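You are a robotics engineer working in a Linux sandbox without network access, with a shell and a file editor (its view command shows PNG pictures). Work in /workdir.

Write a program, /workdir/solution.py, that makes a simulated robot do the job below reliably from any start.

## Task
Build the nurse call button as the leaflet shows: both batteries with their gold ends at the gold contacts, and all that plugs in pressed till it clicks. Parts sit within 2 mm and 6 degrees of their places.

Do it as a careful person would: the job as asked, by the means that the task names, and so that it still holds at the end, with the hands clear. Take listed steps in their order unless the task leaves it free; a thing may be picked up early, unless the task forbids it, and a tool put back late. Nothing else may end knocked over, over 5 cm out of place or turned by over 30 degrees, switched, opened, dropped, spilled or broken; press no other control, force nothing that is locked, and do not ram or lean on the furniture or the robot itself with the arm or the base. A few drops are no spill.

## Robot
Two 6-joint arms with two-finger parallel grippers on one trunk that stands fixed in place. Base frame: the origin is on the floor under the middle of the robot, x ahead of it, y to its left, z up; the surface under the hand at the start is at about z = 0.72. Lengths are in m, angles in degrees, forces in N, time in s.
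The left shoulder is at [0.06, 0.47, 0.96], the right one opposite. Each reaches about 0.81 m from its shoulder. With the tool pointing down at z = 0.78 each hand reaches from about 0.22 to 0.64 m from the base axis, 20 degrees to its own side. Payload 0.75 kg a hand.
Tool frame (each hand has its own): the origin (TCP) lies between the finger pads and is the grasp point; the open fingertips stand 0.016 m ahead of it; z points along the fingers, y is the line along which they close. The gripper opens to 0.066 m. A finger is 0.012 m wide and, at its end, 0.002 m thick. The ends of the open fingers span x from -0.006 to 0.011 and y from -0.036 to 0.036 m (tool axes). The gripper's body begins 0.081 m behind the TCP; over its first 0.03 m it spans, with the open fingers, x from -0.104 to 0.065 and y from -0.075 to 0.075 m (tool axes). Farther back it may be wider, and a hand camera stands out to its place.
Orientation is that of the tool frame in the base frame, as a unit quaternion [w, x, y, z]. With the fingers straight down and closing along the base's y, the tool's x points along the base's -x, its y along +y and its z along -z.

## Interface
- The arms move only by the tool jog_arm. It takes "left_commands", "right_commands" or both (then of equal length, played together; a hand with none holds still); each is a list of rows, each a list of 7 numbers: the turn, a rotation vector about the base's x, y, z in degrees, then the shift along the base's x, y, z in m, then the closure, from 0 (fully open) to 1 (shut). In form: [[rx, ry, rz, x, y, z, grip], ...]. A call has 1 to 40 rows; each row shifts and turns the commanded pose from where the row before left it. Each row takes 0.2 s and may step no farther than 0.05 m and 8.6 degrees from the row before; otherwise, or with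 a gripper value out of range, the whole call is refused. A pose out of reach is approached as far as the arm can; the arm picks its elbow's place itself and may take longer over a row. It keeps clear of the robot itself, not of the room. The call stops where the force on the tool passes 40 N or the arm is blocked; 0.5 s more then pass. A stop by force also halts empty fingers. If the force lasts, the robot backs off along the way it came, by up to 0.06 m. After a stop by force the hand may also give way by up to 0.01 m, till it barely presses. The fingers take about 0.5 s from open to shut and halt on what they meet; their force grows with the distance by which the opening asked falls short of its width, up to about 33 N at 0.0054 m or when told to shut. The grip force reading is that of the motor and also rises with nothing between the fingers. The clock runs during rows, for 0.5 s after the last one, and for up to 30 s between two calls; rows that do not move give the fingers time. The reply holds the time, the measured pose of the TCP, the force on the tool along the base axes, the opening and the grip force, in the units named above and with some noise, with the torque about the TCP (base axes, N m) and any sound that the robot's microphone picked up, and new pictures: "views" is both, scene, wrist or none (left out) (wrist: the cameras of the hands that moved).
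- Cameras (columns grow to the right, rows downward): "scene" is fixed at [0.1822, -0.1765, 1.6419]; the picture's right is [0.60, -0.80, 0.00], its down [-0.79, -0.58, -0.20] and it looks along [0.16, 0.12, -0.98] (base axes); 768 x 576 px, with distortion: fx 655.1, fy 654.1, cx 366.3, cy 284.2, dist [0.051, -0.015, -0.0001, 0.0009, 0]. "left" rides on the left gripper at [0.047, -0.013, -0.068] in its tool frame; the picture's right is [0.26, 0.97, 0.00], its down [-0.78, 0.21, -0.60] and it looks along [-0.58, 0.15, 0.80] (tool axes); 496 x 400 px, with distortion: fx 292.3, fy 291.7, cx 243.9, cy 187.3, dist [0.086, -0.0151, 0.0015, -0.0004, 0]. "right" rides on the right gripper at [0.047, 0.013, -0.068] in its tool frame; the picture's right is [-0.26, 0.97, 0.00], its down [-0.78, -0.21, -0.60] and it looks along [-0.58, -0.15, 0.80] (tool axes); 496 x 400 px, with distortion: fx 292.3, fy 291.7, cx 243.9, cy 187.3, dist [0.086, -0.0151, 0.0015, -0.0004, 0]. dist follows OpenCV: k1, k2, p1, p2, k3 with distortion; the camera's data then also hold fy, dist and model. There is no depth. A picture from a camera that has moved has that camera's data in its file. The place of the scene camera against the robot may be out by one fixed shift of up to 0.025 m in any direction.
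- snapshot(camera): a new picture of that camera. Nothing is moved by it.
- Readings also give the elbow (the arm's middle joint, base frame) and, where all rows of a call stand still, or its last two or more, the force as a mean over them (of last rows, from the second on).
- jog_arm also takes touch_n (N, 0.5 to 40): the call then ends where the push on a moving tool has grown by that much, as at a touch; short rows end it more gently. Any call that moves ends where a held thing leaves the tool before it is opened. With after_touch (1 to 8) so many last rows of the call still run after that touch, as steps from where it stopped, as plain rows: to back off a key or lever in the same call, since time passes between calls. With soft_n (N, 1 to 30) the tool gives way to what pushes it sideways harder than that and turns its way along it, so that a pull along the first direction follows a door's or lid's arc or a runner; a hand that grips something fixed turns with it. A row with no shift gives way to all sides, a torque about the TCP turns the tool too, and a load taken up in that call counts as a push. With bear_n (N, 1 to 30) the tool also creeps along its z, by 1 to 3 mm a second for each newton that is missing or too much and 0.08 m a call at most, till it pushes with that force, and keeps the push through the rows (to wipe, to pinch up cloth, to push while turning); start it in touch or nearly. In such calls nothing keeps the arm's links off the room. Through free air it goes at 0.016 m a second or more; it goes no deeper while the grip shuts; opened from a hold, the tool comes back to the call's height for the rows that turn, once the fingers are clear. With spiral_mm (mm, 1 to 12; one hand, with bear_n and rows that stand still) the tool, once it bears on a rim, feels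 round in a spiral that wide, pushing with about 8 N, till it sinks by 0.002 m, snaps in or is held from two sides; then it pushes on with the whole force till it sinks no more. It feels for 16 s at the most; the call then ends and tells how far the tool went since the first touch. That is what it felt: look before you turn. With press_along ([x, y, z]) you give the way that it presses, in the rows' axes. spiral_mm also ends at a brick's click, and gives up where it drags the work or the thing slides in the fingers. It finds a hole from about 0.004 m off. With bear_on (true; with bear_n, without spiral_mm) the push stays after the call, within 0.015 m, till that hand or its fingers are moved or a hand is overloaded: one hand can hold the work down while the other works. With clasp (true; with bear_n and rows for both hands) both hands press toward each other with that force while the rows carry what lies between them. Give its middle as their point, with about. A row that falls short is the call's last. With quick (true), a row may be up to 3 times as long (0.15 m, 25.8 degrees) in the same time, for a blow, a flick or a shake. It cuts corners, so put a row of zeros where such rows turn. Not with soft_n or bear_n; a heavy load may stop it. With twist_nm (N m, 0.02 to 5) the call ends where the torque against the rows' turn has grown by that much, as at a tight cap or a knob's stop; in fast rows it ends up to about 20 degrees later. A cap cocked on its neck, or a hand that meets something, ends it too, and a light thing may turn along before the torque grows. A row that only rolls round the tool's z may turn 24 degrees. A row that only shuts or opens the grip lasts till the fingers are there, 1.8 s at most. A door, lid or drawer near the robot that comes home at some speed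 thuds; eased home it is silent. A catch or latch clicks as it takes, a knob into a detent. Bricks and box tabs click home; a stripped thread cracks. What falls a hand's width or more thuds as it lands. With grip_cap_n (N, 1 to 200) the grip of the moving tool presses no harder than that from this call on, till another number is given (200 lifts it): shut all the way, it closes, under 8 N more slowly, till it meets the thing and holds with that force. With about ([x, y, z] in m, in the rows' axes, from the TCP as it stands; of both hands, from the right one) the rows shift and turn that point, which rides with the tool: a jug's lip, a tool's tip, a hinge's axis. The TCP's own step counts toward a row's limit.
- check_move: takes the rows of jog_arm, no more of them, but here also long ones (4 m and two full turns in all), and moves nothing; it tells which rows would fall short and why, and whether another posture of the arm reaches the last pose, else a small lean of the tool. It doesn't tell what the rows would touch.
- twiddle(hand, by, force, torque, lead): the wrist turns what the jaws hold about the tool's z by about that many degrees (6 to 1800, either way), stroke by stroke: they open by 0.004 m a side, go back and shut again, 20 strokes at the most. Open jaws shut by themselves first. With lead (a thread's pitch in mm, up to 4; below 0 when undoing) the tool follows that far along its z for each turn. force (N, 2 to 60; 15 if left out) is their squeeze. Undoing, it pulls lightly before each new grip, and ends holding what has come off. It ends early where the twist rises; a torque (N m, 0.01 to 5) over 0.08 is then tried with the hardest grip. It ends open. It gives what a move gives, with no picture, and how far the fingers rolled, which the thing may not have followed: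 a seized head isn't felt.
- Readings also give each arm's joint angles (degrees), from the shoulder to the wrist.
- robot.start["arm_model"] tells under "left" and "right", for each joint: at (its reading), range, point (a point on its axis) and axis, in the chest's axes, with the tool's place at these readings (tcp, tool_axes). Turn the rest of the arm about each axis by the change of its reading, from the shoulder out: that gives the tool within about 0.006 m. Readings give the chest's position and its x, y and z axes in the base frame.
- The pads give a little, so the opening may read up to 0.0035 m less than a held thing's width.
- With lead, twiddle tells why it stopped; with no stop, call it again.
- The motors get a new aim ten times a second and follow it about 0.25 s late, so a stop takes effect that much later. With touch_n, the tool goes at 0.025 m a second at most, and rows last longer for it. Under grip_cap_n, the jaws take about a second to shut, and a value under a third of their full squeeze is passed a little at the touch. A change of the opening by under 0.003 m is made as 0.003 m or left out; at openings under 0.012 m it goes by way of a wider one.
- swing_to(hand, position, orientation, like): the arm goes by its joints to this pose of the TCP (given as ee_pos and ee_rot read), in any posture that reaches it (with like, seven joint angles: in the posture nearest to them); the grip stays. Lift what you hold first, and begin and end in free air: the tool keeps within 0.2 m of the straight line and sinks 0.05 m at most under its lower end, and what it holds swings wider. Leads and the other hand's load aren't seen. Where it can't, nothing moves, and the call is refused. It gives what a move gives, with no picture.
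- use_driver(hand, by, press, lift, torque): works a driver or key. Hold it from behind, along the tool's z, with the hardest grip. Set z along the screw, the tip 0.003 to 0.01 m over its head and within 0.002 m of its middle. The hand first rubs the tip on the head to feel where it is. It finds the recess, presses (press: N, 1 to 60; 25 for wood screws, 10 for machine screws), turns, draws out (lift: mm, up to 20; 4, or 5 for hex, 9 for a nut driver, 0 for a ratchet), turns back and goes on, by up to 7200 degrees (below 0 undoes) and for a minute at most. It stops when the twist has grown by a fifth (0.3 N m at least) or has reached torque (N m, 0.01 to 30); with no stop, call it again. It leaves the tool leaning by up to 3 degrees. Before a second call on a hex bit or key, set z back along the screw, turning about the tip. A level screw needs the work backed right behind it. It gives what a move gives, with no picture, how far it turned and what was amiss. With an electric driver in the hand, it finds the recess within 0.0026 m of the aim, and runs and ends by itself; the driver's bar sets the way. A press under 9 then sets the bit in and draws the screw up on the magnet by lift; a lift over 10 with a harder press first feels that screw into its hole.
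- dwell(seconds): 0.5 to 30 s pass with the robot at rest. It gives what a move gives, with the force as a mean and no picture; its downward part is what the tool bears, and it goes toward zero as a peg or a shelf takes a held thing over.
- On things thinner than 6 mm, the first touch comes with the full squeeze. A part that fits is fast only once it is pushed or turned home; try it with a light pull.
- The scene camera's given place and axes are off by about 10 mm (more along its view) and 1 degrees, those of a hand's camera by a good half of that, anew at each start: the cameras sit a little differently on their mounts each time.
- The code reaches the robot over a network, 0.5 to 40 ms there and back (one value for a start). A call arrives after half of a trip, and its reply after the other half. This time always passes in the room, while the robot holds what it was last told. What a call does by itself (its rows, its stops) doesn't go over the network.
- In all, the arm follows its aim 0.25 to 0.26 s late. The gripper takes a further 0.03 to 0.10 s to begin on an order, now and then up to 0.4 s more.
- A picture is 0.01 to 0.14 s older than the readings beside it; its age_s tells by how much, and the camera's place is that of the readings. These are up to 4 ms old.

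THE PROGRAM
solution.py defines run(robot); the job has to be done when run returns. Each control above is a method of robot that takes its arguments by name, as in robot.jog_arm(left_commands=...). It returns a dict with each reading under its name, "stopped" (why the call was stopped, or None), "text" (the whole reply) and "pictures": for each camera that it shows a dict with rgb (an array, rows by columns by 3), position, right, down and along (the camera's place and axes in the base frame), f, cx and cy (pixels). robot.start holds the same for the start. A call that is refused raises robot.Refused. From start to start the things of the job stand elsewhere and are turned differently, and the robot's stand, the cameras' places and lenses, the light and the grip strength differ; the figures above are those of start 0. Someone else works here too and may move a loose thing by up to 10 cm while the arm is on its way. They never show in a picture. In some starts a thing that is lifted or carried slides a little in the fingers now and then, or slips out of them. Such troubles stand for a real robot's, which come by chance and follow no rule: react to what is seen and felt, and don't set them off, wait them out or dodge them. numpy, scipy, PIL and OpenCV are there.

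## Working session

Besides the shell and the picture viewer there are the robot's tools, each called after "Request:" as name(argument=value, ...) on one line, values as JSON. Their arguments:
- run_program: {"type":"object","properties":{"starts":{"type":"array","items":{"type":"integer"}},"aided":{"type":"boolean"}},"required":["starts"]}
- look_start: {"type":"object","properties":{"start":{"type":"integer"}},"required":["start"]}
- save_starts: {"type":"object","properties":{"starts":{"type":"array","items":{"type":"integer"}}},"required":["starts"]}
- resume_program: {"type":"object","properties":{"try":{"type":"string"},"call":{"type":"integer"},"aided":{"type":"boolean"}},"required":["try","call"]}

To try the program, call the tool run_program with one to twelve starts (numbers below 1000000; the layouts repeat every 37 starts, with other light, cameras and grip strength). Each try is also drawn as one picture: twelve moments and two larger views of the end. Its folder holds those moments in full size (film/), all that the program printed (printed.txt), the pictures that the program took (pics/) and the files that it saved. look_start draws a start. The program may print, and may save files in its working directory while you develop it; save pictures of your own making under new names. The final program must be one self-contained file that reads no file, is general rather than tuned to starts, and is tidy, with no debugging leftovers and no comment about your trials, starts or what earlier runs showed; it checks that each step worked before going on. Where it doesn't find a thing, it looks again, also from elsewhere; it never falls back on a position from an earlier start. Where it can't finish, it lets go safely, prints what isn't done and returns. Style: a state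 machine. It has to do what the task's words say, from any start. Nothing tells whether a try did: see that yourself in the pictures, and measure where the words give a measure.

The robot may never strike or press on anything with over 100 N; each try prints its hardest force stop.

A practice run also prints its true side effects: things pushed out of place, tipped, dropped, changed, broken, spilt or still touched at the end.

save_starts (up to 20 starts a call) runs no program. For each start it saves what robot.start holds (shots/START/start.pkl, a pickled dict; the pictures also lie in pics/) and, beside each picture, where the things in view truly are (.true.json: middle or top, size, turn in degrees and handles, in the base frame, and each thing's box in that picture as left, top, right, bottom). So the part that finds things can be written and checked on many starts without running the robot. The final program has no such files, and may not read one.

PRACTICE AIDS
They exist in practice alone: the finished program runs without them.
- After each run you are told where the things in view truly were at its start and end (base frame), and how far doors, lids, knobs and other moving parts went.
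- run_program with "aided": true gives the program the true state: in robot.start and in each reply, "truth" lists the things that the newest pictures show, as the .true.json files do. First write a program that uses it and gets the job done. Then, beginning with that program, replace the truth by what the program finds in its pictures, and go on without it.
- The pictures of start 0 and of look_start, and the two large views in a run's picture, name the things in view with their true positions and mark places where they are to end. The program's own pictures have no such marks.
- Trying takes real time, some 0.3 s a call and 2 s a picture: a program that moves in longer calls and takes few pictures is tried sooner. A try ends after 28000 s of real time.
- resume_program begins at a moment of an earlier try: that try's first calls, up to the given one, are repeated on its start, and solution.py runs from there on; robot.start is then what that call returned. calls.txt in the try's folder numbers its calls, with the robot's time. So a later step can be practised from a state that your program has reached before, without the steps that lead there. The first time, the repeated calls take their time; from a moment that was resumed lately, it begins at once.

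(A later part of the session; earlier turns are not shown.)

```bash
cd /workdir && cat src/g_parts.py src/h_scene.py src/i_find.py
```

```text
# ---------------------------------------------------------------- the parts, their places and how to hold them

class Grip:
    """A way to hold a part: the tool's pose in the part's frame, its fingertips `depth` beyond `point` (mm)."""

    def __init__(self, width, point, turn, depth, cost):
        self.tool = pose(np.array(point) * MM - turn @ (FINGERTIP - UP * depth * MM), turn)
        self.width, self.cost = width * MM, cost


def grips(width, point, yaws=(0,), lean=171, depth=0.0, cost=0.0, least=0):
    """Grips that close across the part's side, leaning from `least` to `lean` degrees from its axis."""
    return [Grip(width, point, rot_z(yaw * DEG) @ rot_y(pitch * DEG) @ DOWN, max(depth, 2 * abs(np.sin(pitch * DEG))), cost)
            for yaw in yaws for pitch in range(-lean, lean + 1, 9) if abs(pitch) >= least]


def side_grips(width, height, yaws=(0,), depth=0.0):
    """Grips about the middle of an upright part's side, and higher ones for a leaning hand that is short of room."""
    return grips(width, (0, 0, height), yaws, depth=depth) + grips(width, (0, 0, height + 2), yaws, 54, cost=3, least=18)


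def end_grips(height, yaws=(0,)):
    """Grips that close on the part's top and foot."""
    return [Grip(height, (0, 0, height / 2), rot_z(yaw * DEG) @ rot_x(roll * DEG) @ DOWN, depth, cost)
            for yaw in yaws for roll in (-90, 90) for depth, cost in ((2, 1.5), (0.5, 5))]


def turns(count, rot=rot_z):
    return np.array([pose(turn=rot(2 * np.pi * k / count)) for k in range(count)])


def tilted_turns(angles, alike):
    """For each angle, the turns that tilt a part by it and that differ by more than the part's `alike` turns."""
    known = np.zeros((0, 9))
    for angle in angles:
        fresh = []
        for R in (spin @ rot(angle * DEG) for rot in (rot_x, rot_y) for spin in turns(24)[:, :3, :3]):
            if not len(known) or (known @ R.ravel()).max() < 1 + 2 * np.cos(8 * DEG):
                fresh.append(R)
                known = np.vstack([known, (R @ alike[..., :3, :3]).reshape(-1, 9)])
        yield angle, fresh


class Thing:
    """Something on the table. A part also has its place in a host, the turns that leave it the same, its grips,
    how far above its place it first meets the host and from where on it stands there by itself (mm), whether it
    clicks in, whether it may topple, and by how many degrees the jaws may stand askew to its flat sides."""

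    def __init__(self, name, solids, host=None, place=(0, 0, 0), alike=turns(1), holds=(), entry=(0, 0), clicks=True,
                 topples=True, rolls=()):
        self.name, self.solids, self.host, self.alike, self.grips = name, solids, host, alike, holds
        self.place, (self.entry, self.steady) = pose(np.array(place) * MM), np.array(entry) * MM
        self.clicks, self.topples, self.rolls = clicks, topples, rolls
        self.points = skin(solids, 4 * MM) if holds else skin(solids[:1], 40 * MM)
        self.centre = (self.points.min(0) + self.points.max(0)) / 2
        self.radius = norm(self.points - self.centre).max()
        self.paints = sorted({solid.paint for solid in solids[:2] if solid.style in (PLAIN, SHINY)} - {PAINT["hole"]})
        self.shiny = solids[0].style == SHINY
        self.known, self.flat, self.sure, self.holder, self.seated = False, True, False, None, False
        self.clicked, self.leads, self.ruled_out, self.unseen = False, [], [], 1.0


def job_things():
    """The work board, the leaflet, the back, and the parts in the leaflet's order."""
    top, on_post = BOARD_TOP, (6, 1.5)
    mat = Thing("work board", MAT)
    back = Thing("back", BACK, mat)
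    board_grips = [grip for x in (-24, -12, 0, 12, 24) for grip in grips(36, (x, 0, 1), (0, 180), 45, 3, (x / 25) ** 2)]
    board_grips += grips(7, (-11, 0, 5), range(0, 360, 15), lean=45, depth=1, cost=2)
    board_grips += grips(6, (17, 0, 5), range(0, 360, 90), 45, 1, 2.5)
    board_grips += grips(12, (40.5, -5, 5), (0, 180), 45, 1, 4)
    board = Thing("circuit board", BOARD, back, (-29, 0, 10), turns(1), board_grips, (6, 3), clicks=False, topples=False, rolls=(4,))
    cover_grips = [grip for x in range(-54, 55, 18) for grip in grips(58, (x, 0, 19), (0, 180), 45, 2, (x / 25) ** 2)]
    cover = Thing("cover", COVER, back, (0, 0, PLATE), turns(1), cover_grips, (16, 4.5), topples=False, rolls=(5, 9))
    battery_grips = grips(14, (0, 0, 0), (0, 180), 72, 2) + grips(50, (0, 0, 0), (90, 270), 0, 3, 2)
    battery_grips += [grip for x in (-12, 0, 12) for grip in grips(14, (x, 0, 2), (0, 180), 54, cost=3 + abs(x) / 6, least=27)]
    return [
        mat, Thing("leaflet", LEAFLET, mat), back, board,
        Thing("buzzer", BUZZER, board, (-11, 0, top), turns(24), side_grips(16, 6) + end_grips(12), on_post),
        Thing("lamp", LAMP, board, (-35, 0, top), turns(24), side_grips(13, 5) + end_grips(14), on_post),
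        Thing("radio", RADIO, board, (40.5, -5, top), turns(2),
              side_grips(20, 6) + side_grips(12, 6, (90,)) + end_grips(12, range(0, 180, 15)), on_post, rolls=(5, 9)),
        Thing("switch", SWITCH, board, (17, 0, top), turns(4),
              side_grips(14, 5.5) + end_grips(14, range(0, 90, 15)), on_post, rolls=(5, 9)),
        *[Thing("battery", BATTERY, back, (53, y, 16), turns(36, rot_x), battery_grips, (11.5, 4.5), topples=False)
          for y in (12.5, -12.5)],
        cover,
        Thing("lens", LENS, cover, (-64.3, 0, COVER_TOP - 5), turns(24), side_grips(18, 10, depth=0.5) + end_grips(17), (5, 3.3)),
        Thing("key", KEY, cover, (-12, 0, COVER_TOP - 5), turns(24), side_grips(36, 11, depth=0.5) + end_grips(17), (5, 3.3))]


# ---------------------------------------------------------------- keeping track of the scene

class Scene:
    """Where the things are. A loose thing's pose is kept in the base frame, a held one's in its hand's, and one
    that is fast in its host goes with the host."""

    def __init__(self, rig):
        self.rig, self.belief = rig, rig.belief
        self.things = job_things()
        self.mat, self.leaflet, self.back, *self.parts = self.things
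        self.leaflet.place = pose(LEAFLET_PLACE)

    def fast(self, thing):
        return thing is self.leaflet or thing.seated and thing.clicks

    def pose(self, thing):
        if self.fast(thing):
            return self.seat(thing)
        return thing.holder.tool() @ self.belief.value[thing] if thing.holder else self.belief.value[thing]

    def keys(self, thing):
        return self.keys(thing.host) if self.fast(thing) else [thing] + (thing.holder.keys[:-1] if thing.holder else [])

    def seat(self, part):
        return self.pose(part.host) @ part.place

    def centre(self, thing):
        return apply(self.pose(thing), thing.centre)

    def loose(self):
        return [part for part in self.parts if not part.seated and not part.holder]

    def bodies(self, *without):
        return [(t.solids, self.pose(t)) for t in self.things if t.known and t not in without] + [(PLATFORM, pose())]

    def obstacles(self, *without):
        return self.bodies(self.leaflet, *without) + [(KEEP_OUT, self.pose(self.leaflet)), (MAT_BERTH, self.pose(self.mat))]

    def begin(self, mat):
        self.belief.define(self.mat, lambda: mat, [], spread((16, 16, 3), (0.1, 0.1, 1.5)))
        self.mat.known = self.leaflet.known = True
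        self.put(self.back, mat, spread((0.7, 0.7, 0.1), (0.1, 0.1, 0.5)))

    def put(self, thing, T, noise, on=None):
        """Takes the thing to lie at T, as surely as `noise` says against the thing `on` which it rests."""
        on = on or self.mat
        local = inv(self.pose(on)) @ T
        self.let_go(thing)
        self.belief.define(thing, lambda: self.pose(on) @ local, self.keys(on), noise)
        thing.known = True

    def take(self, arm, part, grip):
        """The part is now between the fingers, which have centred it and more or less turned it to face them."""
        self.belief.define(part, lambda: inv(arm.tool()) @ self.pose(part), arm.keys[:-1] + [part], 0)
        tips = grip.tool @ pose(FINGERTIP)
        held = self.belief.value[part] @ tips
        step = gap(pose(FINGERTIP), held) * (0, 1, 0, 0.6, 0, 1)
        self.belief.value[part] = nudge(held, step) @ inv(tips)
        self.belief.loosen(part, spread(0, (step[3] / DEG, 0, 0)))
        part.holder, arm.held = arm, part
        self.slide(part, 1)

    def slide(self, part, amount):
        """Allows for the held part having slid or turned between the fingers, by about `amount` millimetres."""
        H = self.belief.value[part]
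        lever = np.eye(6)
        lever[:3, 3:] = np.cross(np.eye(3), H[:3, 3] - FINGERTIP).T
        self.belief.loosen(part, lever @ spread((0.8, 0.25, 1), (0.3, 0.7, 0.4)) @ lever.T * amount ** 2)

    def let_go(self, part):
        if part.holder:
            self.belief.define(part, lambda: self.pose(part), self.keys(part), 0)
            part.holder.held = part.holder = None

    def jostle(self):
        """Allows for the work having shifted under a push."""
        for thing in (self.mat, self.back, self.parts[0]):
            if thing.known and not thing.holder:
                self.belief.loosen(thing, spread((0.8, 0.8, 0.03), (0.02, 0.02, 0.25)))

    def view(self, arm, picture=None):
        view = View(picture or self.rig.call("snapshot", camera=arm.side)["pictures"][arm.side])
        view.arm, view.camera = arm, arm.camera()
        view.fingers = finger_solids(arm.gap)
        if arm.calibrations < 3 and arm.opening == WIDEST:
            arm.calibrations += self.calibrate(view)
        view.hide([(view.fingers, arm.tool())])
        return view

    def look(self, arm, tries=3):
        """A new picture, tied to the work board, the back and the circuit board on it."""
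        view = self.view(arm)
        marks = [self.mat, self.back] + [part for part in self.parts if part.seated and not part.topples and part.radius > 0.04]
        view.tied = [self.track(view, thing, tries).good for thing in marks]
        view.local = inv(self.pose(self.mat)) @ view.camera
        return view

    def survey(self, arm, tries=4):
        """The same, made ready for finding parts by their colours."""
        view = self.look(arm, tries)
        arm.purple = view.read_colours(self.bodies(), arm.purple)
        return view

    def measure(self, view, solids, others, locate, keys, tries, least=0.5, floor=0.15):
        """Fits solids to the picture, whose pose `locate` gives from the keys, and learns from it if they are there."""
        arm = view.arm
        camera = view.camera = arm.camera()
        frame, H = self.belief.linearise(lambda: camera @ inv(arm.camera()) @ locate(), {*arm.keys, *keys})
        doubt = H @ self.belief.cov @ H.T + spread(floor, 0.15)
        prior = np.linalg.inv(doubt)
        points = apply(frame @ solids[0].frame, CUBE * solids[0].half)
        draws = np.random.default_rng(0).multivariate_normal(np.zeros(6), doubt, max(tries, 8))
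        blur = np.median([norm(view.project(apply(nudge(frame, d) @ inv(frame), points)) - view.project(points))
                          for d in draws])
        reaches = [reach for reach in (24, 14, 8) if reach < 4 * blur + 1] + [5, 3, 2]
        best = Fit(frame)
        for k in range(tries):
            result = fit(view, solids, others, frame, prior, reaches, start=nudge(frame, 1.5 * draws[k] * (k > 0)))
            best = max(best, result, key=lambda option: option.merit)
            if k >= blur - 4 and (best.support > 0.8 or not best.expected):
                break
        step = gap(best.frame, frame)
        best.surprise = np.sqrt(step @ prior @ step)
        plain = best.support > 0.75 and best.found > 50
        best.good = best.support >= least and best.found >= 10 and (best.surprise < 6 or plain)
        if best.good:
            if best.surprise > 4:
                self.belief.doubt(H, step, prior)
            pull = best.information @ step + (prior @ step if best.surprise <= 4 else 0)
            self.belief.update(H, best.information, pull, spread(floor, 0.15))
            view.camera = arm.camera()
        return best

    def track(self, view, thing, tries=6):
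        solids, own, floor = (MAT + BACK[:1], self.back, 0.8) if thing is self.mat else (thing.solids, thing, 0.15)
        others = self.bodies(thing, own) + [(view.fingers, view.arm.tool())]
        return self.measure(view, solids, others, lambda: self.pose(thing), self.keys(thing), tries, floor=floor)

    def calibrate(self, view):
        """Finds how the camera sits on its hand from the outlines of the open fingers."""
        arm = view.arm
        backdrop = [([box("table", 0, 0, (300, 310), 3000, 3000)], arm.camera())]
        return self.measure(view, view.fingers, backdrop, arm.tool, [], tries=40, least=0.75).good


# ---------------------------------------------------------------- finding things

FIELD, CELL = np.array([[-360, -216], [360, 124]]) * MM, 2 * MM
FIELD_GRID = np.stack(np.meshgrid(*[np.arange(low, high, CELL) for low, high in FIELD.T], [0.0]), -1)[:, :, 0]
ALONG_LEAFLET = np.arange(-0.29, 0.29, CELL)
PATCH_HALF, EDGE_LEVEL, EDGE_WEIGHT = 32, 0.08, 3.0
PATCH_GRID = np.stack(np.meshgrid(*[np.arange(-PATCH_HALF, PATCH_HALF + 1.0)] * 2, [1]), -1)[:, :, 0]
FAINT, LIKELY, FOUND, SURE, CERTAIN = 0.35, 0.55, 0.85, 1.1, 1.5
SPINS_OF_RADIO = pose(RADIO[0].frame[:3, 3]) @ turns(4, rot_y) @ pose(-RADIO[0].frame[:3, 3])


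def find_work_board(view):
    """The work board's frame from a picture of the whole table, as the place where a rectangle of its size is
    most purple against its surroundings; None if its edges are not there."""
    height, cell = TABLE_HEIGHT + MAT_THICKNESS * MM, 5 * MM
    purple = np.clip(tints(view.rgb)[..., 1:].sum(2), -0.2, 0.6)
    grid = np.stack([*np.meshgrid(*[np.arange(-0.7, 0.7, cell)] * 2), np.zeros((280, 280))], -1)
    inner = np.rint(2 * MAT[0].half[:2] / cell).astype(int)
    best, middle = -np.inf, None
    for yaw in np.arange(-180, 0, 2.5) * DEG:
        frame = pose((0.4, 0, height), rot_z(yaw))
        flat = view.sample(view.project(apply(frame, grid)), purple)
        score = 2 * cv2.boxFilter(flat, -1, tuple(inner), normalize=False) - cv2.boxFilter(flat, -1, tuple(inner + 16), normalize=False)
        score -= np.median(flat) * (2 * inner.prod() - (inner + 16).prod())
        if score.max() > best:
            best, middle = score.max(), frame @ pose(grid.reshape(-1, 3)[score.argmax()])
    frame = middle @ pose(-MAT[0].frame[:3, 3] * (1, 1, 0))
    result = fit(view, MAT, [], frame, np.linalg.inv(spread(15, (1, 1, 3))), (14, 8, 5, 3))
    level = pose((*result.frame[:2, 3], height), rot_z(np.arctan2(result.frame[1, 0], result.frame[0, 0])))
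    return level if result.support > 0.4 else None


def leaflet_votes(scene, view):
    """How much the picture speaks for paper rather than table at each place along the leaflet's foot."""
    sheet = scene.pose(scene.mat) @ pose(LEAFLET_PLACE) @ LEAFLET[0].frame
    points = apply(sheet, np.stack(np.meshgrid(ALONG_LEAFLET, 0, np.arange(-0.14, -0.09, 0.005)), -1)[0])
    seen = view.sees(points.reshape(-1, 3), []).reshape(points.shape[:2])
    return ((view.sample(view.project(points), view.unlike[PAINT["table"]]) - 0.5) * seen).mean(1)


def place_leaflet(scene, votes):
    shifts = np.arange(-0.06, 0.06, CELL)
    fits = (np.abs(ALONG_LEAFLET - shifts[:, None]) < LEAFLET[0].half[0]) @ votes - np.abs(shifts)
    scene.leaflet.place = pose(LEAFLET_PLACE + (shifts[fits.argmax()], 0, 0))


class Ground:
    """How high the known things stand above the work board's top, over the field where parts may lie."""

    def __init__(self, scene, *without):
        self.frame = scene.pose(scene.mat)
        eye = apply(self.frame, 100 * UP)
        ways = apply(self.frame, FIELD_GRID).reshape(-1, 3) - eye
        depth = cast(scene.bodies(scene.leaflet, *without)[:-1], eye, unit(ways))[0]
        self.height = np.maximum(norm(ways) - depth, -MAT_THICKNESS * MM).reshape(FIELD_GRID.shape[:2])

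    def under(self, points):
        cells = np.rint((apply(inv(self.frame), points)[:, :2] - FIELD[0]) / CELL).astype(int)
        column, row = np.clip(cells, 0, np.array(self.height.shape[::-1]) - 1).T
        return self.height[row, column] + self.frame[2, 3]

    def rest(self, part, centre, turn):
        """How high the middle of a part that is so turned comes to lie, and whether the ground is level there."""
        offsets = (part.points - part.centre) @ turn.T
        inner, outer = self.under(centre + offsets * 0.6), self.under(centre + offsets + 4 * MM * unit(offsets))
        return (inner - offsets[:, 2]).max(), np.ptp(outer) < 2 * MM


def attitudes(part):
    """The different ways in which a part may lie: its turns, how unusual they are, and whether it lies on a face."""
    ways = {0: 0, 12: 0.3}
    if part.topples:
        ways = {0: 0, 90: 0.15, 26: 0.25, 64: 0.3} | ({45: 0.25} if part.shiny else {180: 0.15, 118: 0.3, 152: 0.3})
    alike = SPINS_OF_RADIO @ part.alike[:, None] if part.shiny else part.alike
    return [(choices, ways[angle], angle % 90 == 0) for angle, choices in tilted_turns(ways, alike)]


def doubled(x, y):
    """Directions with their angles doubled, which makes opposite ones the same."""
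    return np.stack([x * x - y * y, 2 * x * y], -1)


class Patch:
    """The piece of a picture round a spot, seen square on: how much each pixel speaks for each of the part's paints,
    which way its edges run, and the ray through the middle of the pixels that speak for the part."""

    def __init__(self, scene, view, part, spot):
        view.camera = scene.pose(scene.mat) @ view.local
        self.view, self.part, self.eye = view, part, view.camera[:3, 3]
        self.others = scene.bodies(part) + [(view.fingers, view.camera @ inv(scene.belief.value[view.arm.mount]))]
        far, self.aim = norm(spot - self.eye), unit(spot - self.eye)
        self.pitch = (1.3 * part.radius + 14 * MM) / PATCH_HALF
        side = unit(np.cross(self.aim, view.camera[:3, 1])) * self.pitch / far
        self.axes = np.array([side, np.cross(self.aim, side), self.aim])
        self.rays = unit(PATCH_GRID @ self.axes).reshape(-1, 3)
        pixels = view.project(self.eye + self.rays)
        depth, behind, _ = cast(self.others, self.eye, self.rays)
        self.free = view.shows(pixels, 0) & (depth > far - part.radius - 10 * MM)
        self.gain = np.maximum(view.evidence(pixels, behind), -0.3 if part.shiny else -1) * self.free
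        likely = np.maximum(self.gain[part.paints].max(0) - 0.15, 0)
        for margin in (10, 8, 6, 4, 3, 3):
            weight = likely * (norm(self.rays - self.aim) < (part.radius + margin * MM) / far)
            self.aim = unit(weight @ self.rays + 1e-6 * self.aim)
        self.mass, self.ring = weight.sum(), 2 * np.pi * part.radius * view.focal[0] / far / 3
        scale = self.pitch / far * view.focal[0]
        logs = np.log(cv2.GaussianBlur(view.rgb, (0, 0), 0.5 * max(scale, 1)) + 12)
        logs = view.sample(pixels.reshape(*PATCH_GRID.shape[:2], 2), logs)
        edges = doubled(*np.gradient(logs, axis=(1, 0))).sum(2) / min(scale, 1) ** 2
        edges *= (self.free.reshape(edges.shape[:2]) / (norm(edges) + EDGE_LEVEL ** 2))[..., None]
        self.layers = np.c_[self.gain[part.paints].T, edges.reshape(-1, 2)].astype(np.float32).reshape(*edges.shape[:2], -1)

    def place(self, points):
        """Where points lie in the patch."""
        ways = (points - self.eye) @ np.linalg.inv(self.axes)
        return ways[..., :2] / ways[..., 2:]

    def match(self, T, reach=0.0):
        """Slides the part's picture at T by up to `reach`; returns the best score for filling the pixels that speak
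        for it and for lying along edges, and the ray that the part's middle is then on."""
        paint = cast([(self.part.solids, T)], self.eye, self.rays)[1]
        covered, template = (paint >= 0) & self.free, np.zeros_like(self.layers)
        filling = (paint[covered, None] == self.part.paints) * 2 / (covered.sum() + self.mass + 20)
        template.reshape(len(paint), -1)[covered, :-2] = filling
        points, tangents = plain_outline(self.part.solids, T, self.eye, 1.5 * self.pitch)
        places = self.place(points)
        columns, rows = np.clip(np.rint(places).astype(int) + PATCH_HALF, 0, 2 * PATCH_HALF).T
        np.add.at(template[..., -2:], (rows, columns), doubled(*unit(self.place(points + MM * tangents) - places).T)
                  * -EDGE_WEIGHT / (len(points) + 2 * np.pi * self.part.radius / self.pitch / 1.5))
        n = int(reach / self.pitch) + 1
        scores = cv2.matchTemplate(np.pad(self.layers, ((n, n), (n, n), (0, 0))), template, cv2.TM_CCORR)
        _, score, _, shift = cv2.minMaxLoc(scores)
        return score, unit(np.r_[self.place(apply(T, self.part.centre)) + shift - n, 1] @ self.axes)


def plain_outline(solids, T, eye, spacing):
    """Points and tangents on those edges of a part at T that the part itself does not hide."""
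    found = []
    for solid in (solid for solid in solids if solid.style in (PLAIN, SHINY, HOLLOW)):
        frame, (points, tangents) = T @ solid.frame, outline(solid, apply(inv(T), eye), spacing)
        found.append(np.c_[apply(frame, points * solid.half), unit(tangents * solid.half) @ frame[:3, :3].T])
    points, tangents = np.hsplit(np.vstack(found), 2)
    seen = cast([(solids, T)], eye, unit(points - eye))[0] > norm(points - eye) - 2 * MM
    return points[seen], tangents[seen]


def crossing(eyes, rays, height, weight):
    """The point nearest to these lines of sight, drawn toward the given height."""
    across = np.eye(3) - rays[:, :, None] * rays[:, None]
    return np.linalg.solve(across.sum(0) + weight * np.outer(UP, UP), np.einsum("nij,nj->i", across, eyes) + weight * height * UP)


class Guess:
    """One way in which a part may lie at a spot, and how well that explains the pictures."""

    def __init__(self, patches, ground, spot, turn, oddness, flat):
        self.patches, self.oddness, self.flat, part = patches, oddness, flat, patches[0].part
        eyes, rays = np.array([(patch.eye, patch.aim) for patch in patches]).swapaxes(0, 1)
        for reach in (None, 0.5 * part.radius + 5 * MM, 1.2 * MM):
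            height, level = ground.rest(part, spot, turn)
            self.sure = level and flat
            spot = crossing(eyes, rays, height, 9 if self.sure else 0.05)
            self.pose = pose(spot - turn @ part.centre, turn)
            if reach:
                scores, rays = map(np.array, zip(*[patch.match(self.pose, reach) for patch in patches]))
        self.merit = scores.mean()

    def noise(self, shift, yaw):
        lean = (0.7 if self.sure else 3) if self.flat else 10
        return spread((shift, shift, 0.5 if self.sure else 3), (lean, lean, yaw))

    def refine(self):
        """Fits the outline to one picture after the other, and rates the guess by edges and colours together."""
        part = self.patches[0].part
        prior, scores, self.poses = np.linalg.inv(self.noise(3 + part.radius / MM / 8, 10)), [], []
        for patch in self.patches:
            result = fit(patch.view, part.solids, patch.others, self.pose, prior, (8, 5, 3, 3))
            self.pose, prior = result.frame, np.linalg.inv(np.linalg.inv(prior + result.information) + spread(0.9, 0.4))
            scores.append(0.6 * (result.agreement / max(patch.ring, 10) + patch.match(self.pose)[0]) - 0.2)
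            self.poses.append(self.pose)
        self.merit = np.mean(scores) - self.oddness / len(scores)
        return self

    def face_socket(self):
        """The radio's four long faces have the same outline: turns it so that its foot is the face that shows a
        dark socket, or else the lowest one that no picture shows to be blank."""
        signs = [[socket_sign(patch.view, T @ spin) for patch, T in zip(self.patches, self.poses)] for spin in SPINS_OF_RADIO]
        self.pose = self.pose @ SPINS_OF_RADIO[np.argmax(np.sum(signs, 1) + 0.2 * (self.pose @ SPINS_OF_RADIO)[:, 2, 2])]
        self.signs = signs


def socket_sign(view, T):
    """From -1 to 1, how much a picture speaks for a socket in the foot of a radio at T: by a dark dip both along
    and across that face."""
    facing = -unit(view.camera[:3, 3] - T[:3, 3]) @ T[:3, 2]
    x, y = np.meshgrid(np.arange(-4.5, 4.6, 0.5), np.arange(-8.5, 8.6, 0.5))
    pixels = view.project(apply(T, np.stack([x, y, 0 * x], -1) * MM))
    if facing < 0.3 or not view.shows(pixels).all():
        return 0
    level = np.log(view.sample(pixels).mean(2) + 8)
    dips = [min(line[:4].max(), line[-4:].max()) - line[3:-3].min() for line in (level[8:-8].mean(0), level[:, 6:-6].mean(1))]
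    return np.clip(min(dips) / 0.15 - 1, -1, 1) * min(facing / 0.6, 1)


def identify(scene, part, views, spot):
    """The best guess at how the part lies near the spot, or None if its colours are not there."""
    patches = [patch for patch in (Patch(scene, view, part, spot) for view in views) if patch.mass > 16]
    if not patches:
        return None
    ground, chosen = Ground(scene, part, *[other for other in scene.loose() if other.topples]), []
    for choices, *kind in attitudes(part):
        guesses = sorted((Guess(patches, ground, spot, turn, *kind) for turn in choices), key=lambda guess: -guess.merit)
        chosen += [guess.refine() for guess in guesses[:len(patches) + 1 if part.topples else 4]]
    best = max((guess.refine() for guess in sorted(chosen, key=lambda guess: guess.merit)[-4:]), key=lambda guess: guess.merit)
    if part.shiny:
        best.face_socket()
    best.chosen = chosen
    return best


def locate(scene, part, views, spot, least):
    """Looks for the part near the spot, and takes it to lie there if the pictures bear that out; a fainter
    likeness is kept as a lead."""
    guess = identify(scene, part, views, spot)
    if guess is None or guess.merit < least:
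        if guess and guess.merit > FAINT:
            part.leads.append((guess.merit, guess.pose))
        return False
    scene.put(part, guess.pose, guess.noise(2, 4))
    part.flat, part.sure = guess.flat, guess.sure and guess.merit > SURE
    return True


def sightings(scene, view, part, unexplained):
    """The spots where the picture shows the part's colours although nothing known has them there."""
    grid = apply(scene.pose(scene.mat), FIELD_GRID + UP * part.centre[2])
    pixels = view.project(grid)
    flat = view.sample((pixels - 0.5) / 2, unexplained[part.paints].max(0).clip(0, 1)) * view.shows(pixels, 0)
    score = cv2.GaussianBlur(flat * ((grid - view.camera[:3, 3]) @ view.camera[:3, 2] > 0), (0, 0), part.radius / CELL / 2)
    spots = []
    while score.max() > 0.12 and len(spots) < 3:
        spot = grid.reshape(-1, 3)[score.argmax()]
        score[norm(grid - spot) < 2 * part.radius + 5 * MM] = 0
        if not ruled_out(part, spot):
            spots.append(spot)
    return spots


def ruled_out(part, spot):
    return any(norm((spot - wrong)[:2]) < 0.012 for wrong in part.ruled_out)


def best_lead(scene, part):
    """The pose of the part's best likeness that has been neither looked into nor explained by another thing."""
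    for _, T in sorted(part.leads, key=lambda lead: -lead[0]):
        spot = apply(T, part.centre)
        if not ruled_out(part, spot) and distances(scene.bodies(part, scene.mat), spot[None])[0] > 3 * MM:
            return T
    return None


def review(scene, view, settled=None):
    """Brings the loose parts up to date with a picture: those that should show in it, and those that do so anew.
    The `settled` part is left as it is."""
    view.hide([(view.fingers, view.arm.tool()), (LEAFLET, scene.pose(scene.leaflet))])
    parts = sorted((part for part in scene.loose() if part is not settled), key=lambda part: (part.shiny, -part.radius))
    for part in [part for part in parts if part.known]:
        centre = scene.centre(part)
        if view.sees(centre + 0.6 * part.radius * np.c_[CUBE[::2, :2], np.zeros(4)], scene.bodies(part)).all():
            part.known = locate(scene, part, [view], centre, LIKELY)
            if part.known:
                parts.remove(part)
    unexplained = None
    for part in sorted(parts, key=lambda part: part.known):
        if unexplained is None:
            pixels, _, behind = view.render(scene.bodies())
            unexplained = view.evidence(pixels, behind)
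        least = CERTAIN if part.known else FOUND
        if any(locate(scene, part, [view], spot, least) for spot in sightings(scene, view, part, unexplained)):
            unexplained = None
```

```bash
cd /workdir && cat src/j_plan.py; cat devlog.py; cat build.sh; cat ed.py; cat sm.py; cat tl.py
```

```text
# ---------------------------------------------------------------- choosing poses and ways

BODY_POINTS, BODY_CORNERS = skin(HAND_BODY, 14 * MM), np.insert(skin(HAND_BODY[:3], 1), 3, 1, 1)
BOUND_POINTS, BOUND_CORNERS = skin(HAND_BOUNDS, 20 * MM), skin(HAND_BOUNDS, 1)
LOOK_TURNS = np.array([pose(turn=rot_z(yaw * DEG) @ rot_y(pitch * DEG) @ rot_x(roll * DEG) @ DOWN)
                       for yaw in range(0, 360, 15) for pitch in range(-50, 51, 10) for roll in range(-24, 25, 12)])
HEADROOM = 0.038


@functools.lru_cache(maxsize=64)
def hand_points(opening_mm):
    """Points on the hand, and the room that each needs beyond itself."""
    fingers = finger_solids(opening_mm * MM)
    points = np.vstack([skin(fingers[::2], 3 * MM), skin(fingers[1::2], 10 * MM), BODY_POINTS])
    return points, 0.4 * MM + 0.05 * norm((points - FINGERTIP) * (1, 0.5, 1))


def on_platform(points, berth):
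    return ((points[..., 0] < PLATFORM_FRONT + berth) & (points[..., 2] < PLATFORM_TOP + berth)).any(-1)


def barred(arm, q):
    """Whether these joint readings would bring the hand too near the robot's own platform."""
    return on_platform(apply(arm_pose(arm.shoulder, q + sag(q)), BOUND_POINTS), arm.berth)


def lean(tools):
    return np.pi - tilt(tools)


def strain(arm, tools):
    """What it costs the arm to hold these tool poses; infinite where it can't."""
    costs, fine = np.full(tools.shape[:-2], np.inf), lean(tools) < 60 * DEG
    fine[fine] = (tools[fine][:, 2] @ BODY_CORNERS.T).min(1) > TABLE_HEIGHT + 0.012
    tools = tools[fine]
    q = arm.solve(tools)
    room = np.minimum(q - JOINT_LOW, JOINT_HIGH - q) / DEG
    cost = (np.clip(1 - room / (10, 6, 10, 50, 15, 15), 0, 1) ** 2 * (1, 4, 2, 2, 1, 1)).sum(1)
    slant = np.arccos(np.clip(-tools[:, 2, :3] @ arm.belief.value[arm.mount][:3, 2], -1, 1))
    cost += (lean(tools) / (35 * DEG)) ** 2 + (np.maximum(slant - 40 * DEG, 0) / (15 * DEG)) ** 2
    cost += (np.maximum(60 * DEG - q[:, 2], 0) / (14 * DEG)) ** 2 + 0.3 * (q[:, 5] / np.pi) ** 2
    corners = BOUND_CORNERS @ tools[:, :3, :3].swapaxes(1, 2) + tools[:, None, :3, 3]
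    costs[fine] = np.where((room > 0).all(1) & ~on_platform(corners, -15 * MM), cost, np.inf)
    return costs


def clearance(bodies, tool, opening, lifts=(0, 0.008, 0.02, 0.04)):
    """The room to spare for the hand at this pose and on its way down to it."""
    points, margin = hand_points(round(opening / MM))
    points = apply(tool, points)
    return (distances(bodies, np.vstack([points + UP * lift for lift in lifts])) - np.tile(margin, len(lifts))).min()


def cheapest(costs, extra, most, limit=np.inf):
    """The index with the least cost plus `extra(index)`, which is dear to reckon, and that sum."""
    best, least = None, limit
    for index in np.argsort(costs)[:most]:
        if costs[index] >= least:
            break
        total = costs[index] + extra(index)
        if total < least:
            best, least = index, total
    return best, least if best is not None else np.inf


def best_pose(arm, tools, opening, bodies, costs=0, most=24):
    """Which of these tool poses suits the arm best and leaves the hand room, and its cost."""
    def crowding(index):
        room = -np.inf if barred(arm, arm.solve(tools[index])) else clearance(bodies, tools[index], opening) / MM
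        return np.inf if room < -2.5 else 3 * max(1 - room / 5, 0) ** 2 + 8 * max(-room, 0)

    costs = strain(arm, tools) + costs
    fine = np.flatnonzero(costs < np.inf)
    if len(fine):
        points = hand_points(round(opening / MM))[0]
        tips = points[(points[:, 2] > 11 * MM)][::4] @ tools[fine, :3, :3].swapaxes(1, 2) + tools[fine, None, :3, 3]
        costs[fine[distances(bodies, tips.reshape(-1, 3), MM).reshape(len(fine), -1).min(1) < -0.3 * MM]] = np.inf
    return cheapest(costs, crowding, most)


def gaping(grip, slack):
    return min(grip.width + 2 * slack, WIDEST)


def widest(scene, part, grip, tool, slacks):
    """The opening with the first of these slacks (mm) round the part that leaves the hand at this pose room."""
    openings = [gaping(grip, slack * MM) for slack in slacks]
    rooms = [clearance(scene.obstacles(part), tool, opening) for opening in openings]
    return next(opening for opening, room in zip(openings, rooms) if room >= min(MM, max(rooms) - 0.3 * MM))


def aslant(part, tools):
    """What it costs to push a part home with these tool poses."""
    return (lean(tools) / (17 * DEG)) ** 2 * part.clicks


def free_spots(scene, part):
    """Places on the work board, well apart, where the part can be set down clear of everything else."""
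    ground = Ground(scene, part)
    free = (np.abs(ground.height) < MM) & (FIELD_GRID[..., 1] < 0.06)
    room = cv2.distanceTransform(free.astype(np.uint8), cv2.DIST_L2, 5) * CELL - 0.8 * part.radius
    grid = apply(ground.frame, FIELD_GRID)
    score = np.where(room > 8 * MM, np.minimum(room, 0.03) - 0.05 * norm(grid - scene.seat(part)[:3, 3]), -np.inf)
    spots = []
    while score.max() > -np.inf and len(spots) < 14:
        spots.append(grid.reshape(-1, 3)[score.argmax()])
        score[norm(grid - spots[-1]) < 0.055] = -np.inf
    return spots


def rests(scene, part):
    """Poses in which the part may be set down, upright or on its way there, and what each costs."""
    angles = [angle for angle in (0, 90, 180) if angle * DEG < 45 * DEG + tilt(scene.pose(part)) * part.topples]
    ways = [pose(-R @ part.centre - UP * ((part.points - part.centre) @ R[2]).min(), R)
            for _, choices in tilted_turns(angles, part.alike) for R in choices]
    places = np.array([pose(spot) @ way for spot in free_spots(scene, part) for way in ways]).reshape(-1, 4, 4)
    return places, 2.0 * (tilt(places) > DEG)


def leeway(rot, fees, shift=0):
    """Small moves of the tool, with what each costs: none, turns about its fingertips by these angles either way,
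    and a shift along its x either way."""
    fees = {0: 0} | fees | {-angle: fee for angle, fee in fees.items()}
    moves = [(pose(FINGERTIP, rot(angle * DEG)) @ pose(-FINGERTIP), fee) for angle, fee in fees.items()]
    moves += [(pose((x, 0, 0)), 1.5) for x in (-shift, shift) if shift]
    return [np.array(column) for column in zip(*moves)]


class Reach:
    """What it costs each hold, an arm with a grip, to have a part at each of some places. Whether the hand has room
    there is dear to reckon: it counts as `untried` till it is checked."""

    def __init__(self, part, bodies, holds, places, slack, play=leeway(rot_x, {}), fee=None, untried=0):
        self.part, self.bodies, self.holds, self.places, self.slack = part, bodies, holds, places, slack
        self.play, self.fee, self.choice = play, fee or (lambda tools: 0), {}
        self.cost = np.zeros((len(holds), len(places))) + untried
        for row, (arm, grip) in zip(self.cost, holds):
            tools, fees = self.options(grip, places)
            row += (strain(arm, tools) + fees).min((1, 2))

    def options(self, grip, places):
        tools = places[:, None, None] @ ((self.part.alike @ grip.tool)[:, None] @ self.play[0])
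        return tools, self.play[1] + self.fee(tools) + np.zeros(tools.shape[:3])

    def check(self, hold, place):
        """Puts the true cost in; returns whether that was there already."""
        if (hold, place) in self.choice:
            return True
        arm, grip = self.holds[hold]
        tools, fees = self.options(grip, self.places[[place]])
        index, self.cost[hold, place] = best_pose(arm, tools.reshape(-1, 4, 4), gaping(grip, self.slack), self.bodies, fees.ravel(), 12)
        spin, play = divmod(index or 0, len(self.play[0]))
        self.choice[hold, place] = self.part.alike[spin], self.play[0][play]
        return False


class Plan:
    """The cheapest way to bring a part to its place. A hand takes it as it lies, or has it already as `held`; as
    often as need be it is set down at a rest and taken anew, for a `detour` each time. Going straight to the place
    costs `doubt`, and `luck` shuffles the choice after a setback."""

    def __init__(self, scene, part, luck, detour, doubt, held=None):
        self.holds = holds = [(arm, grip) for arm in scene.rig.arms for grip in part.grips] + ([held] if held else [])
        reach = functools.partial(Reach, part, scene.obstacles(part), holds)
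        self.fees, self.detour, self.doubt = [grip.cost for _, grip in holds] + luck(len(holds)), detour, doubt
        rolls = {angle: (angle / 3.8) ** 2 for angle in part.rolls if not part.clicked}
        spins = luck((len(part.alike), 1))
        self.first = reach(scene.pose(part)[None], 3.5 * MM, leeway(rot_x, rolls, 3 * MM), lambda tools: spins)
        if held:
            self.first.cost[:], self.first.cost[-1], self.first.choice[len(holds) - 1, 0] = np.inf, -self.fees[-1], None
        tips = [rot(sign * angle * DEG) for angle in (4, 8) for sign in (-1, 1) for rot in (rot_x, rot_y)] * (len(rolls) * part.topples > 0)
        seats = scene.seat(part) @ np.array([pose(turn=R) for R in [np.eye(3)] + tips])
        self.last = reach(seats, 3 * MM, fee=lambda tools: aslant(part, tools))
        self.tipped = (tilt(inv(scene.seat(part)) @ seats) / (3 * DEG)) ** 2
        self.cost, self.steps = self.search(0)
        if self.cost > detour + 3 and not part.clicked:
            places, self.resting = rests(scene, part)
            drops = {12: 1, 24: 3.5} if part.topples and tilt(scene.pose(part)) > 10 * DEG else {}
            if len(places):
                self.leave = reach(pose(3 * MM * UP) @ places, 1.5 * MM, leeway(rot_y, drops), untried=0.5)
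                self.take = reach(places, 3.5 * MM, untried=1)
                self.take.cost[len(holds) - bool(held):] = np.inf
                self.cost, self.steps = min((self.cost, self.steps), self.search(3), key=lambda plan: plan[0])

    def search(self, relays):
        """The cost and steps of the best way with so many rests at most, checked step by step till all hold."""
        for _ in range(1500):
            ends, onward = [self.last.cost + self.tipped], []
            for _ in range(relays):
                onward.append(self.take.cost + (self.fees + ends[-1].min(1))[:, None])
                ends.append(self.leave.cost + onward[-1].min(0) + self.resting + self.detour)
            totals = self.first.cost[:, 0] + self.fees + [end.min(1) for end in ends]
            totals[0] += self.doubt
            count, hold = np.unravel_index(totals.argmin(), totals.shape)
            if totals[count, hold] == np.inf:
                break
            steps = [(self.first, hold, 0)]
            for k in range(count, 0, -1):
                rest = ends[k][hold].argmin()
                steps.append((self.leave, hold, rest))
                hold = onward[k - 1][:, rest].argmin()
                steps.append((self.take, hold, rest))
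            steps.append((self.last, hold, ends[0][hold].argmin()))
            if all([table.check(hold, place) for table, hold, place in steps]):
                return totals.min(), steps
        return np.inf, None

    def step(self, index):
        """A step's arm and grip, the pose that the part has there, and how the tool is turned from the grip."""
        table, hold, place = self.steps[index]
        spin, play = table.choice[hold, place]
        return *self.holds[hold], table.places[place] @ spin, play


def let_down(scene, arm, part, opening):
    """Where the held part comes to be if the upright hand puts it on a free spot, however it holds the part."""
    hold = scene.belief.value[part]
    upright = pose(UP * max(apply(hold, part.points)[:, 2].max(), FINGERTIP[2] + 2 * MM), DOWN)
    tools = np.array([pose(spot) @ spin @ upright for spot in free_spots(scene, part) for spin in turns(12)]).reshape(-1, 4, 4)
    index, _ = best_pose(arm, tools, opening, scene.obstacles(part), most=200)
    if index is None:
        raise Trouble(f"there is no place to set the {part.name} down")
    return tools[index] @ hold


def vantage(scene, arms, spot, distance, direction=UP):
    """An arm and a pose for its tool from which its camera sees the spot, from about that distance and direction."""
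    bodies, floor, options, costs = scene.obstacles(), scene.pose(scene.mat)[2, 3], [], []
    for arm in arms:
        mount = scene.belief.value[arm.mount]
        for aim, stretch in itertools.product((-0.25, 0), (1, 1.2, 1.5)):
            ray = mount[:3, :3] @ unit(np.array([0, aim, 1]))
            tools = LOOK_TURNS.copy()
            tools[:, :3, 3] = spot - tools[:, :3, :3] @ (mount[:3, 3] + ray * distance * stretch)
            askew = norm(tools[:, :3, :3] @ ray + unit(direction)) / 0.3
            cost = 0.4 * strain(arm, tools) + askew ** 2 + 4 * (stretch - 1) + 0.5 * norm(arm.solve(tools) - arm.joints)
            costs.append(np.where(tools[:, 2, 3] > floor + HEADROOM + 0.016, cost, np.inf))
            options += [(arm, tool) for tool in tools]

    def hindrance(index):
        arm, tool = options[index]
        eye, points = apply(tool, scene.belief.value[arm.mount][:3, 3]), apply(tool, hand_points(round(WIDEST / MM))[0])
        if barred(arm, arm.solve(tool)) or points[:, 2].min() < floor + HEADROOM or distances(bodies, points).min() < 0.016:
            return np.inf
        return 6 * (cast(bodies, eye, unit(spot - eye)[None])[0][0] < norm(spot - eye) - 0.025)

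    index, _ = cheapest(np.concatenate(costs), hindrance, 1500)
    if index is None:
        raise Trouble("no hand can look there")
    return options[index]


def parking(arm):
    return pose(arm.shoulder + (0.2, 0, -0.01), DOWN)


def between(a, b):
    """Joint readings from a to b that keep the wrist on a straight line and turn the hand evenly."""
    ends = [pose(apply(arm_pose(0, q), -HAND * UP) + HAND * UP) for q in (a, b)]
    count = int(max(norm(gap(*ends)) / 0.025, *np.abs(b - a) / (np.array([3.5, 3.5, 3.5, 6, 6, 7]) * DEG))) + 2
    path, straight = np.linspace(a, b, count), arm_joints(0, np.linspace(*ends, count))
    path[:, 4] = np.clip(path[:, 4] + (path - straight)[:, 1:3].sum(1), JOINT_LOW[4] - JOINT_SPARE[4], JOINT_HIGH[4] + JOINT_SPARE[4])
    path[:, :3] = straight[:, :3]
    return path


def route(scene, arm, goal):
    """Joint readings that take the tool to `goal`: up, across at a height that clears everything, and down."""
    here, floor = arm.tool(), scene.pose(scene.mat)[2, 3]
    points = hand_points(round(arm.opening / MM))[0][::2]
    if arm.held:
        points = np.vstack([points, apply(scene.belief.value[arm.held], arm.held.points)])
    bodies = scene.obstacles(arm.held, *[part for part in scene.parts if part.seated and part.host is arm.held])
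    lows = [apply(T, points)[:, 2].min() for T in (here, goal)]
    for height in max(floor + HEADROOM + 4 * MM, min(lows)) + np.array([0, 0.015, 0.03, 0.05, 0.08, 0.12, 0.16, 0.2]):
        ends = [raised(T, max(height - low, 0)) for T, low in zip((here, goal), lows)]
        across = between(*[arm.reach(T) for T in ends])
        swept = np.vstack([apply(arm.tool(q), points) for q in across])
        room = min(0.012, *(distances(bodies, apply(T, points)).min() - MM for T in ends))
        if (swept[:, 2].min() > floor + HEADROOM - 2 * MM and distances(bodies, swept).min() > max(room, 4 * MM)
                and not any(barred(arm, q) for q in across[1:-1])):
            down = [arm.reach(nudge(ends[1], gap(goal, ends[1]) * k / 4)) for k in range(5) if lows[1] < height]
            return arm.line(ends[0], 0.015) + list(across) + down
    raise Trouble(f"there is no free way for the {arm.side} arm")


def go(scene, arm, goal):
    if not arm.anchored:
        clear = max(scene.pose(scene.mat)[2, 3] + 0.09 - arm.tool()[2, 3], 0)
        arm.rise(clear)
        arm.anchor(raised(arm.tool(), 0.01))
    arm.follow(route(scene, arm, goal))


def park(scene, arm):
    if norm(gap(parking(arm), arm.tool())[:3]) > 0.04:
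        go(scene, arm, parking(arm))


def travel(scene, arm, goal):
    """Takes one arm's tool to `goal`, with the other arm out of the way."""
    for other in scene.rig.arms:
        if other is not arm:
            park(scene, other)
    go(scene, arm, goal)


# ======== development only
import pickle,time,traceback,copy
np.set_printoptions(precision=1,suppress=True,linewidth=200)
LOG=open('log.txt','w'); SHOTS=[]; IDS=[]; STATE={'calls':0,'clock':0,'truth':{},'t0':time.time(),'setbacks':[]}
NAMES={'circuit board':'circuit board','round buzzer':'buzzer','signal lamp':'lamp','radio module':'radio','push switch':'switch','battery cell':'battery','call unit cover':'cover','lamp lens':'lens','round call key':'key','call unit back':'back','call button leaflet':'leaflet'}
def log(*a): builtins.print("%4.0f"%STATE["clock"],*a,file=LOG,flush=True)
import builtins
def print(*a):
    log('PRINT',*a)
    if not a[0].startswith('Setback'): builtins.print(*a)
    else: STATE['setbacks'].append(a[0])
def g6(A,B):
    g=gap(A,B); return f'{g[:3]/MM} {g[3:]/DEG}'
_call=Rig.call
def call(self,control,**k):
    r=_call(self,control,**k); STATE['calls']+=1; STATE['clock']=r.get('clock',STATE['clock']); STATE['reply']=r
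    if r.get('stopped') or r.get('heard') or 'out of reach' in r.get('text',''): log('   #%d'%STATE['calls'],r.get('stopped'),r.get('heard'),[l[:200] for l in r['text'].split('\n') if 'out of reach' in l])
    T=r.get('truth') or []
    for n in {t['name'] for t in T}: STATE['truth'][NAMES.get(n,n)]=[{k:v for k,v in t.items() if k!='box'} for t in T if t['name']==n]
    return r
Rig.call=call
def vs_truth(sc,part,T=None):
    tr=STATE['truth']; T=sc.pose(part) if T is None else T; c=apply(inv(sc.pose(sc.back)),apply(T,part.centre)); M=inv(sc.pose(sc.back))@T
    s='U%s tilt %.0f yaw %.0f'%(c/MM,tilt(M)/DEG,np.arctan2(M[1,0],M[0,0])/DEG)
    if part.name in tr and 'back' in tr:
        b=tr['back'][0]; U=pose((*b['centre'][:2],.729),rot_z(b['yaw']*DEG)); t=min(tr[part.name],key=lambda t:norm(apply(inv(U),t['centre'])-c))
        s+=' | err %s tilt %s yaw %.0f'%((c-apply(inv(U),t['centre']))/MM,t['tilt'],(t['yaw']-b['yaw']+180)%360-180)
    return s
def snap(sc): return dict(poses={i:sc.pose(t) for i,t in enumerate(sc.things) if t.known},seated=[i for i,t in enumerate(sc.things) if t.seated])
_view=Scene.view
def view(self,arm,picture=None):
    v=_view(self,arm,picture); v.n=len(SHOTS); SHOTS.append(dict(call=STATE['calls'] if picture is None else 0,side=arm.side,gap=arm.gap,joints=arm.joints,camera=v.camera,tool=arm.tool(),fits=[],purple=arm.purple,truth=dict(STATE['truth']),**snap(self))); return v
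Scene.view=view
_cal=Scene.calibrate
def cal(self,view):
    g=_cal(self,view); log('   fingers',view.arm.side,g); return g
Scene.calibrate=cal
_track=Scene.track
def track(self,view,thing,*a,**k):
    T=self.pose(thing); f=_track(self,view,thing,*a,**k); s=SHOTS[view.n]
    s.update(camera=view.camera,tool=view.arm.tool(),**snap(self)); s['fits'].append((self.things.index(thing),f.good,f.support))
    if f.expected: log('   v%d %s'%(view.n,thing.name),'ok' if f.good else 'BAD','%d/%d s%.1f'%(f.found,f.expected,f.surprise),g6(f.frame,T))
    return f
Scene.track=track
_identify=identify
def identify(scene,part,views,spot):
    t=time.process_time(); g=_identify(scene,part,views,spot)
    IDS.append(dict(part=scene.things.index(part),views=[(v.n,v.local) for v in views],spot=spot,truth=dict(STATE['truth']),merit=g and g.merit,pose=g and g.pose,**snap(scene)))
    log('    id%d'%(len(IDS)-1),part.name,[v.n for v in views],'none' if g is None else 'merit %.2f odd %.2f sure %d %s'%(g.merit,g.oddness,g.sure,vs_truth(scene,part,g.pose)),'%.1fs'%(time.process_time()-t)); return g
_settle=Arm.settle
def settle(self,T,*a,**k):
    e0=apply(T,FINGERTIP)-apply(self.tool(),FINGERTIP); c=STATE['calls']; m=_settle(self,T,*a,**k); log('   settle',e0/MM,'->',m/MM,gap(T,self.tool())[3:]/DEG,STATE['calls']-c); return m
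Arm.settle=settle
_press=Arm.press
def press(self,T,forces,done):
    it=iter(forces)
    def d(h):
        log('     push',next(it,None),g6(self.tool()@pose(FINGERTIP),T@pose(FINGERTIP)),'F',np.array(STATE['reply'][self.side+'_force']),'gap %.1f'%(self.gap/MM)); return h and done(h)
    h=_press(self,T,forces,d); d([]); return h
Arm.press=press
def story(pl):
    if not pl.steps: return '--'
    o=[]
    for k in range(len(pl.steps)):
        tb,h,p=pl.steps[k]
        if tb.choice[h,p] is None: o.append('held'); continue
        arm,g,T,play=pl.step(k); a=norm(rotvec(play))/DEG
        o.append((arm.side[0]+'w%.0f:'%(g.width/MM) if k%2==0 else '>')+'%d'%round(lean(T@g.tool@play)/DEG)+('~%d'%round(a) if a>1 else '')+('t%d'%round(tilt(T)/DEG) if k%2 and tilt(T)>2*DEG else '')+' '*(k%2))
    return ''.join(o)+'cost %.1f'%pl.cost
_plan=Plan.__init__
def plan_(self,*a):
    t=time.process_time(); _plan(self,*a); log('   plan',story(self),'%.1fs'%(time.process_time()-t))
Plan.__init__=plan_
def wrap(name):
    f=getattr(Job,name)
    def g(self):
        p=self.part; log('==' if name in('next_part','finish') else '-',name,p and p.name,self.arm.side,'#%d'%STATE['calls'],'cpu %.0f'%time.process_time(),vs_truth(self.scene,p) if p and p.known and name in('decide','deliver') else '',np.array(self.offset())/(MM,MM,DEG,DEG) if name=='decide' else '',g6(self.scene.belief.value[p]@self.grip.tool@pose(FINGERTIP),pose(FINGERTIP)) if p and p.holder else ''); return f(self)
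    setattr(Job,name,g)
for n in 'get_ready find_board survey next_part search examine decide plan pick deliver put_away set_down approach straighten inspect insert press check recover finish'.split(): wrap(n)
def dump():
    pickle.dump((SHOTS,IDS),open('shots.pkl','wb')); m='calls %d pics %d real %.0f cpu %.0f setbacks %d'%(STATE['calls'],len(SHOTS),time.time()-STATE['t0'],time.process_time(),len(STATE['setbacks'])); log(m); builtins.print(m)
def run(robot):
    try: Job(robot).run()
    except Exception: log(traceback.format_exc()); builtins.print('CRASH',traceback.format_exc()[-300:])
    dump()
#!/bin/bash
cd /workdir; cat src/[a-y]_*.py devlog.py "$@" > solution.py; python -m py_compile solution.py && echo built
def sub(f,a,b,n=1):
    f='/workdir/'+(f if '/' in f or f.endswith('devlog.py') else 'src/'+f); s=open(f).read(); assert s.count(a)>=1,(f,a); assert n is None or s.count(a)==n,(f,a,s.count(a)); open(f,'w').write(s.replace(a,b))
import sys,re
# compact summary of a run
for run in sys.argv[1:]:
    print('=====',run); L=open(f'runs/{run}/log.txt').read().split('\n'); line=''; push=[]
    for l in L:
        m=re.match(r'\s*(\d+) (-|==) (\w+) (circuit board|\w+) (\w+) #(\d+)',l)
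        if push and 'push' not in l and '#' not in l[:12]: line+=' ['+' '.join(push)+']'; push=[]
        if m:
            st=m[3]
            if st=='next_part':
                if line: print(line)
                line=''
            elif not line: line=f'{m[1]}s #{m[6]} {m[4]}: {st[:4]}'
            elif st in('pick','press'): line+=f' {st}({m[5][0]})'
            elif st not in('decide','plan','deliver','approach','recover'): line+=' '+st[:4]
        elif 'push' in l and re.match(r'\s*\d+\s+push',l):
            v=re.findall(r'-?\d+\.\d*',l); push.append('%.1f'%float(v[2]))
        elif 'snap' in l[:30]: push.append('*')
        elif 'stopped' in l[:25] or 'out of reach' in l: push.append('STOP:'+l[8:70].strip())
        elif 'PRINT' in l: line+=' <<'+l.split('PRINT')[1].replace('Setback: ','').strip().replace('the ','')[:44]+'>>'
        elif 'Error' in l or 'calls ' in l: line+=' '+l
    print(line)
import pickle,sys,numpy as np
run=sys.argv[1]; S,I=pickle.load(open(f'runs/{run}/shots.pkl','rb'))
for name in sys.argv[2:]:
    last=None; print(name,end=': ')
    for n,s in enumerate(S):
        t=s['truth'].get(name); b=s['truth'].get('back')
        if not t or not b: continue
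        b=b[0]; a=np.radians(b['yaw']); R=np.array([[np.cos(a),np.sin(a),0],[-np.sin(a),np.cos(a),0],[0,0,1]])
        v=[(*(R@(np.array(x['centre'])-(*b['centre'][:2],.729))*1000).round().astype(int).tolist(),'t%d'%x['tilt'],'y%d'%((x['yaw']-b['yaw']+180)%360-180)) for x in t]
        if v!=last: print(f"v{n}#{s['call']}",*[' '.join(map(str,x)) for x in v],end=' | ')
        last=v
    print()
```

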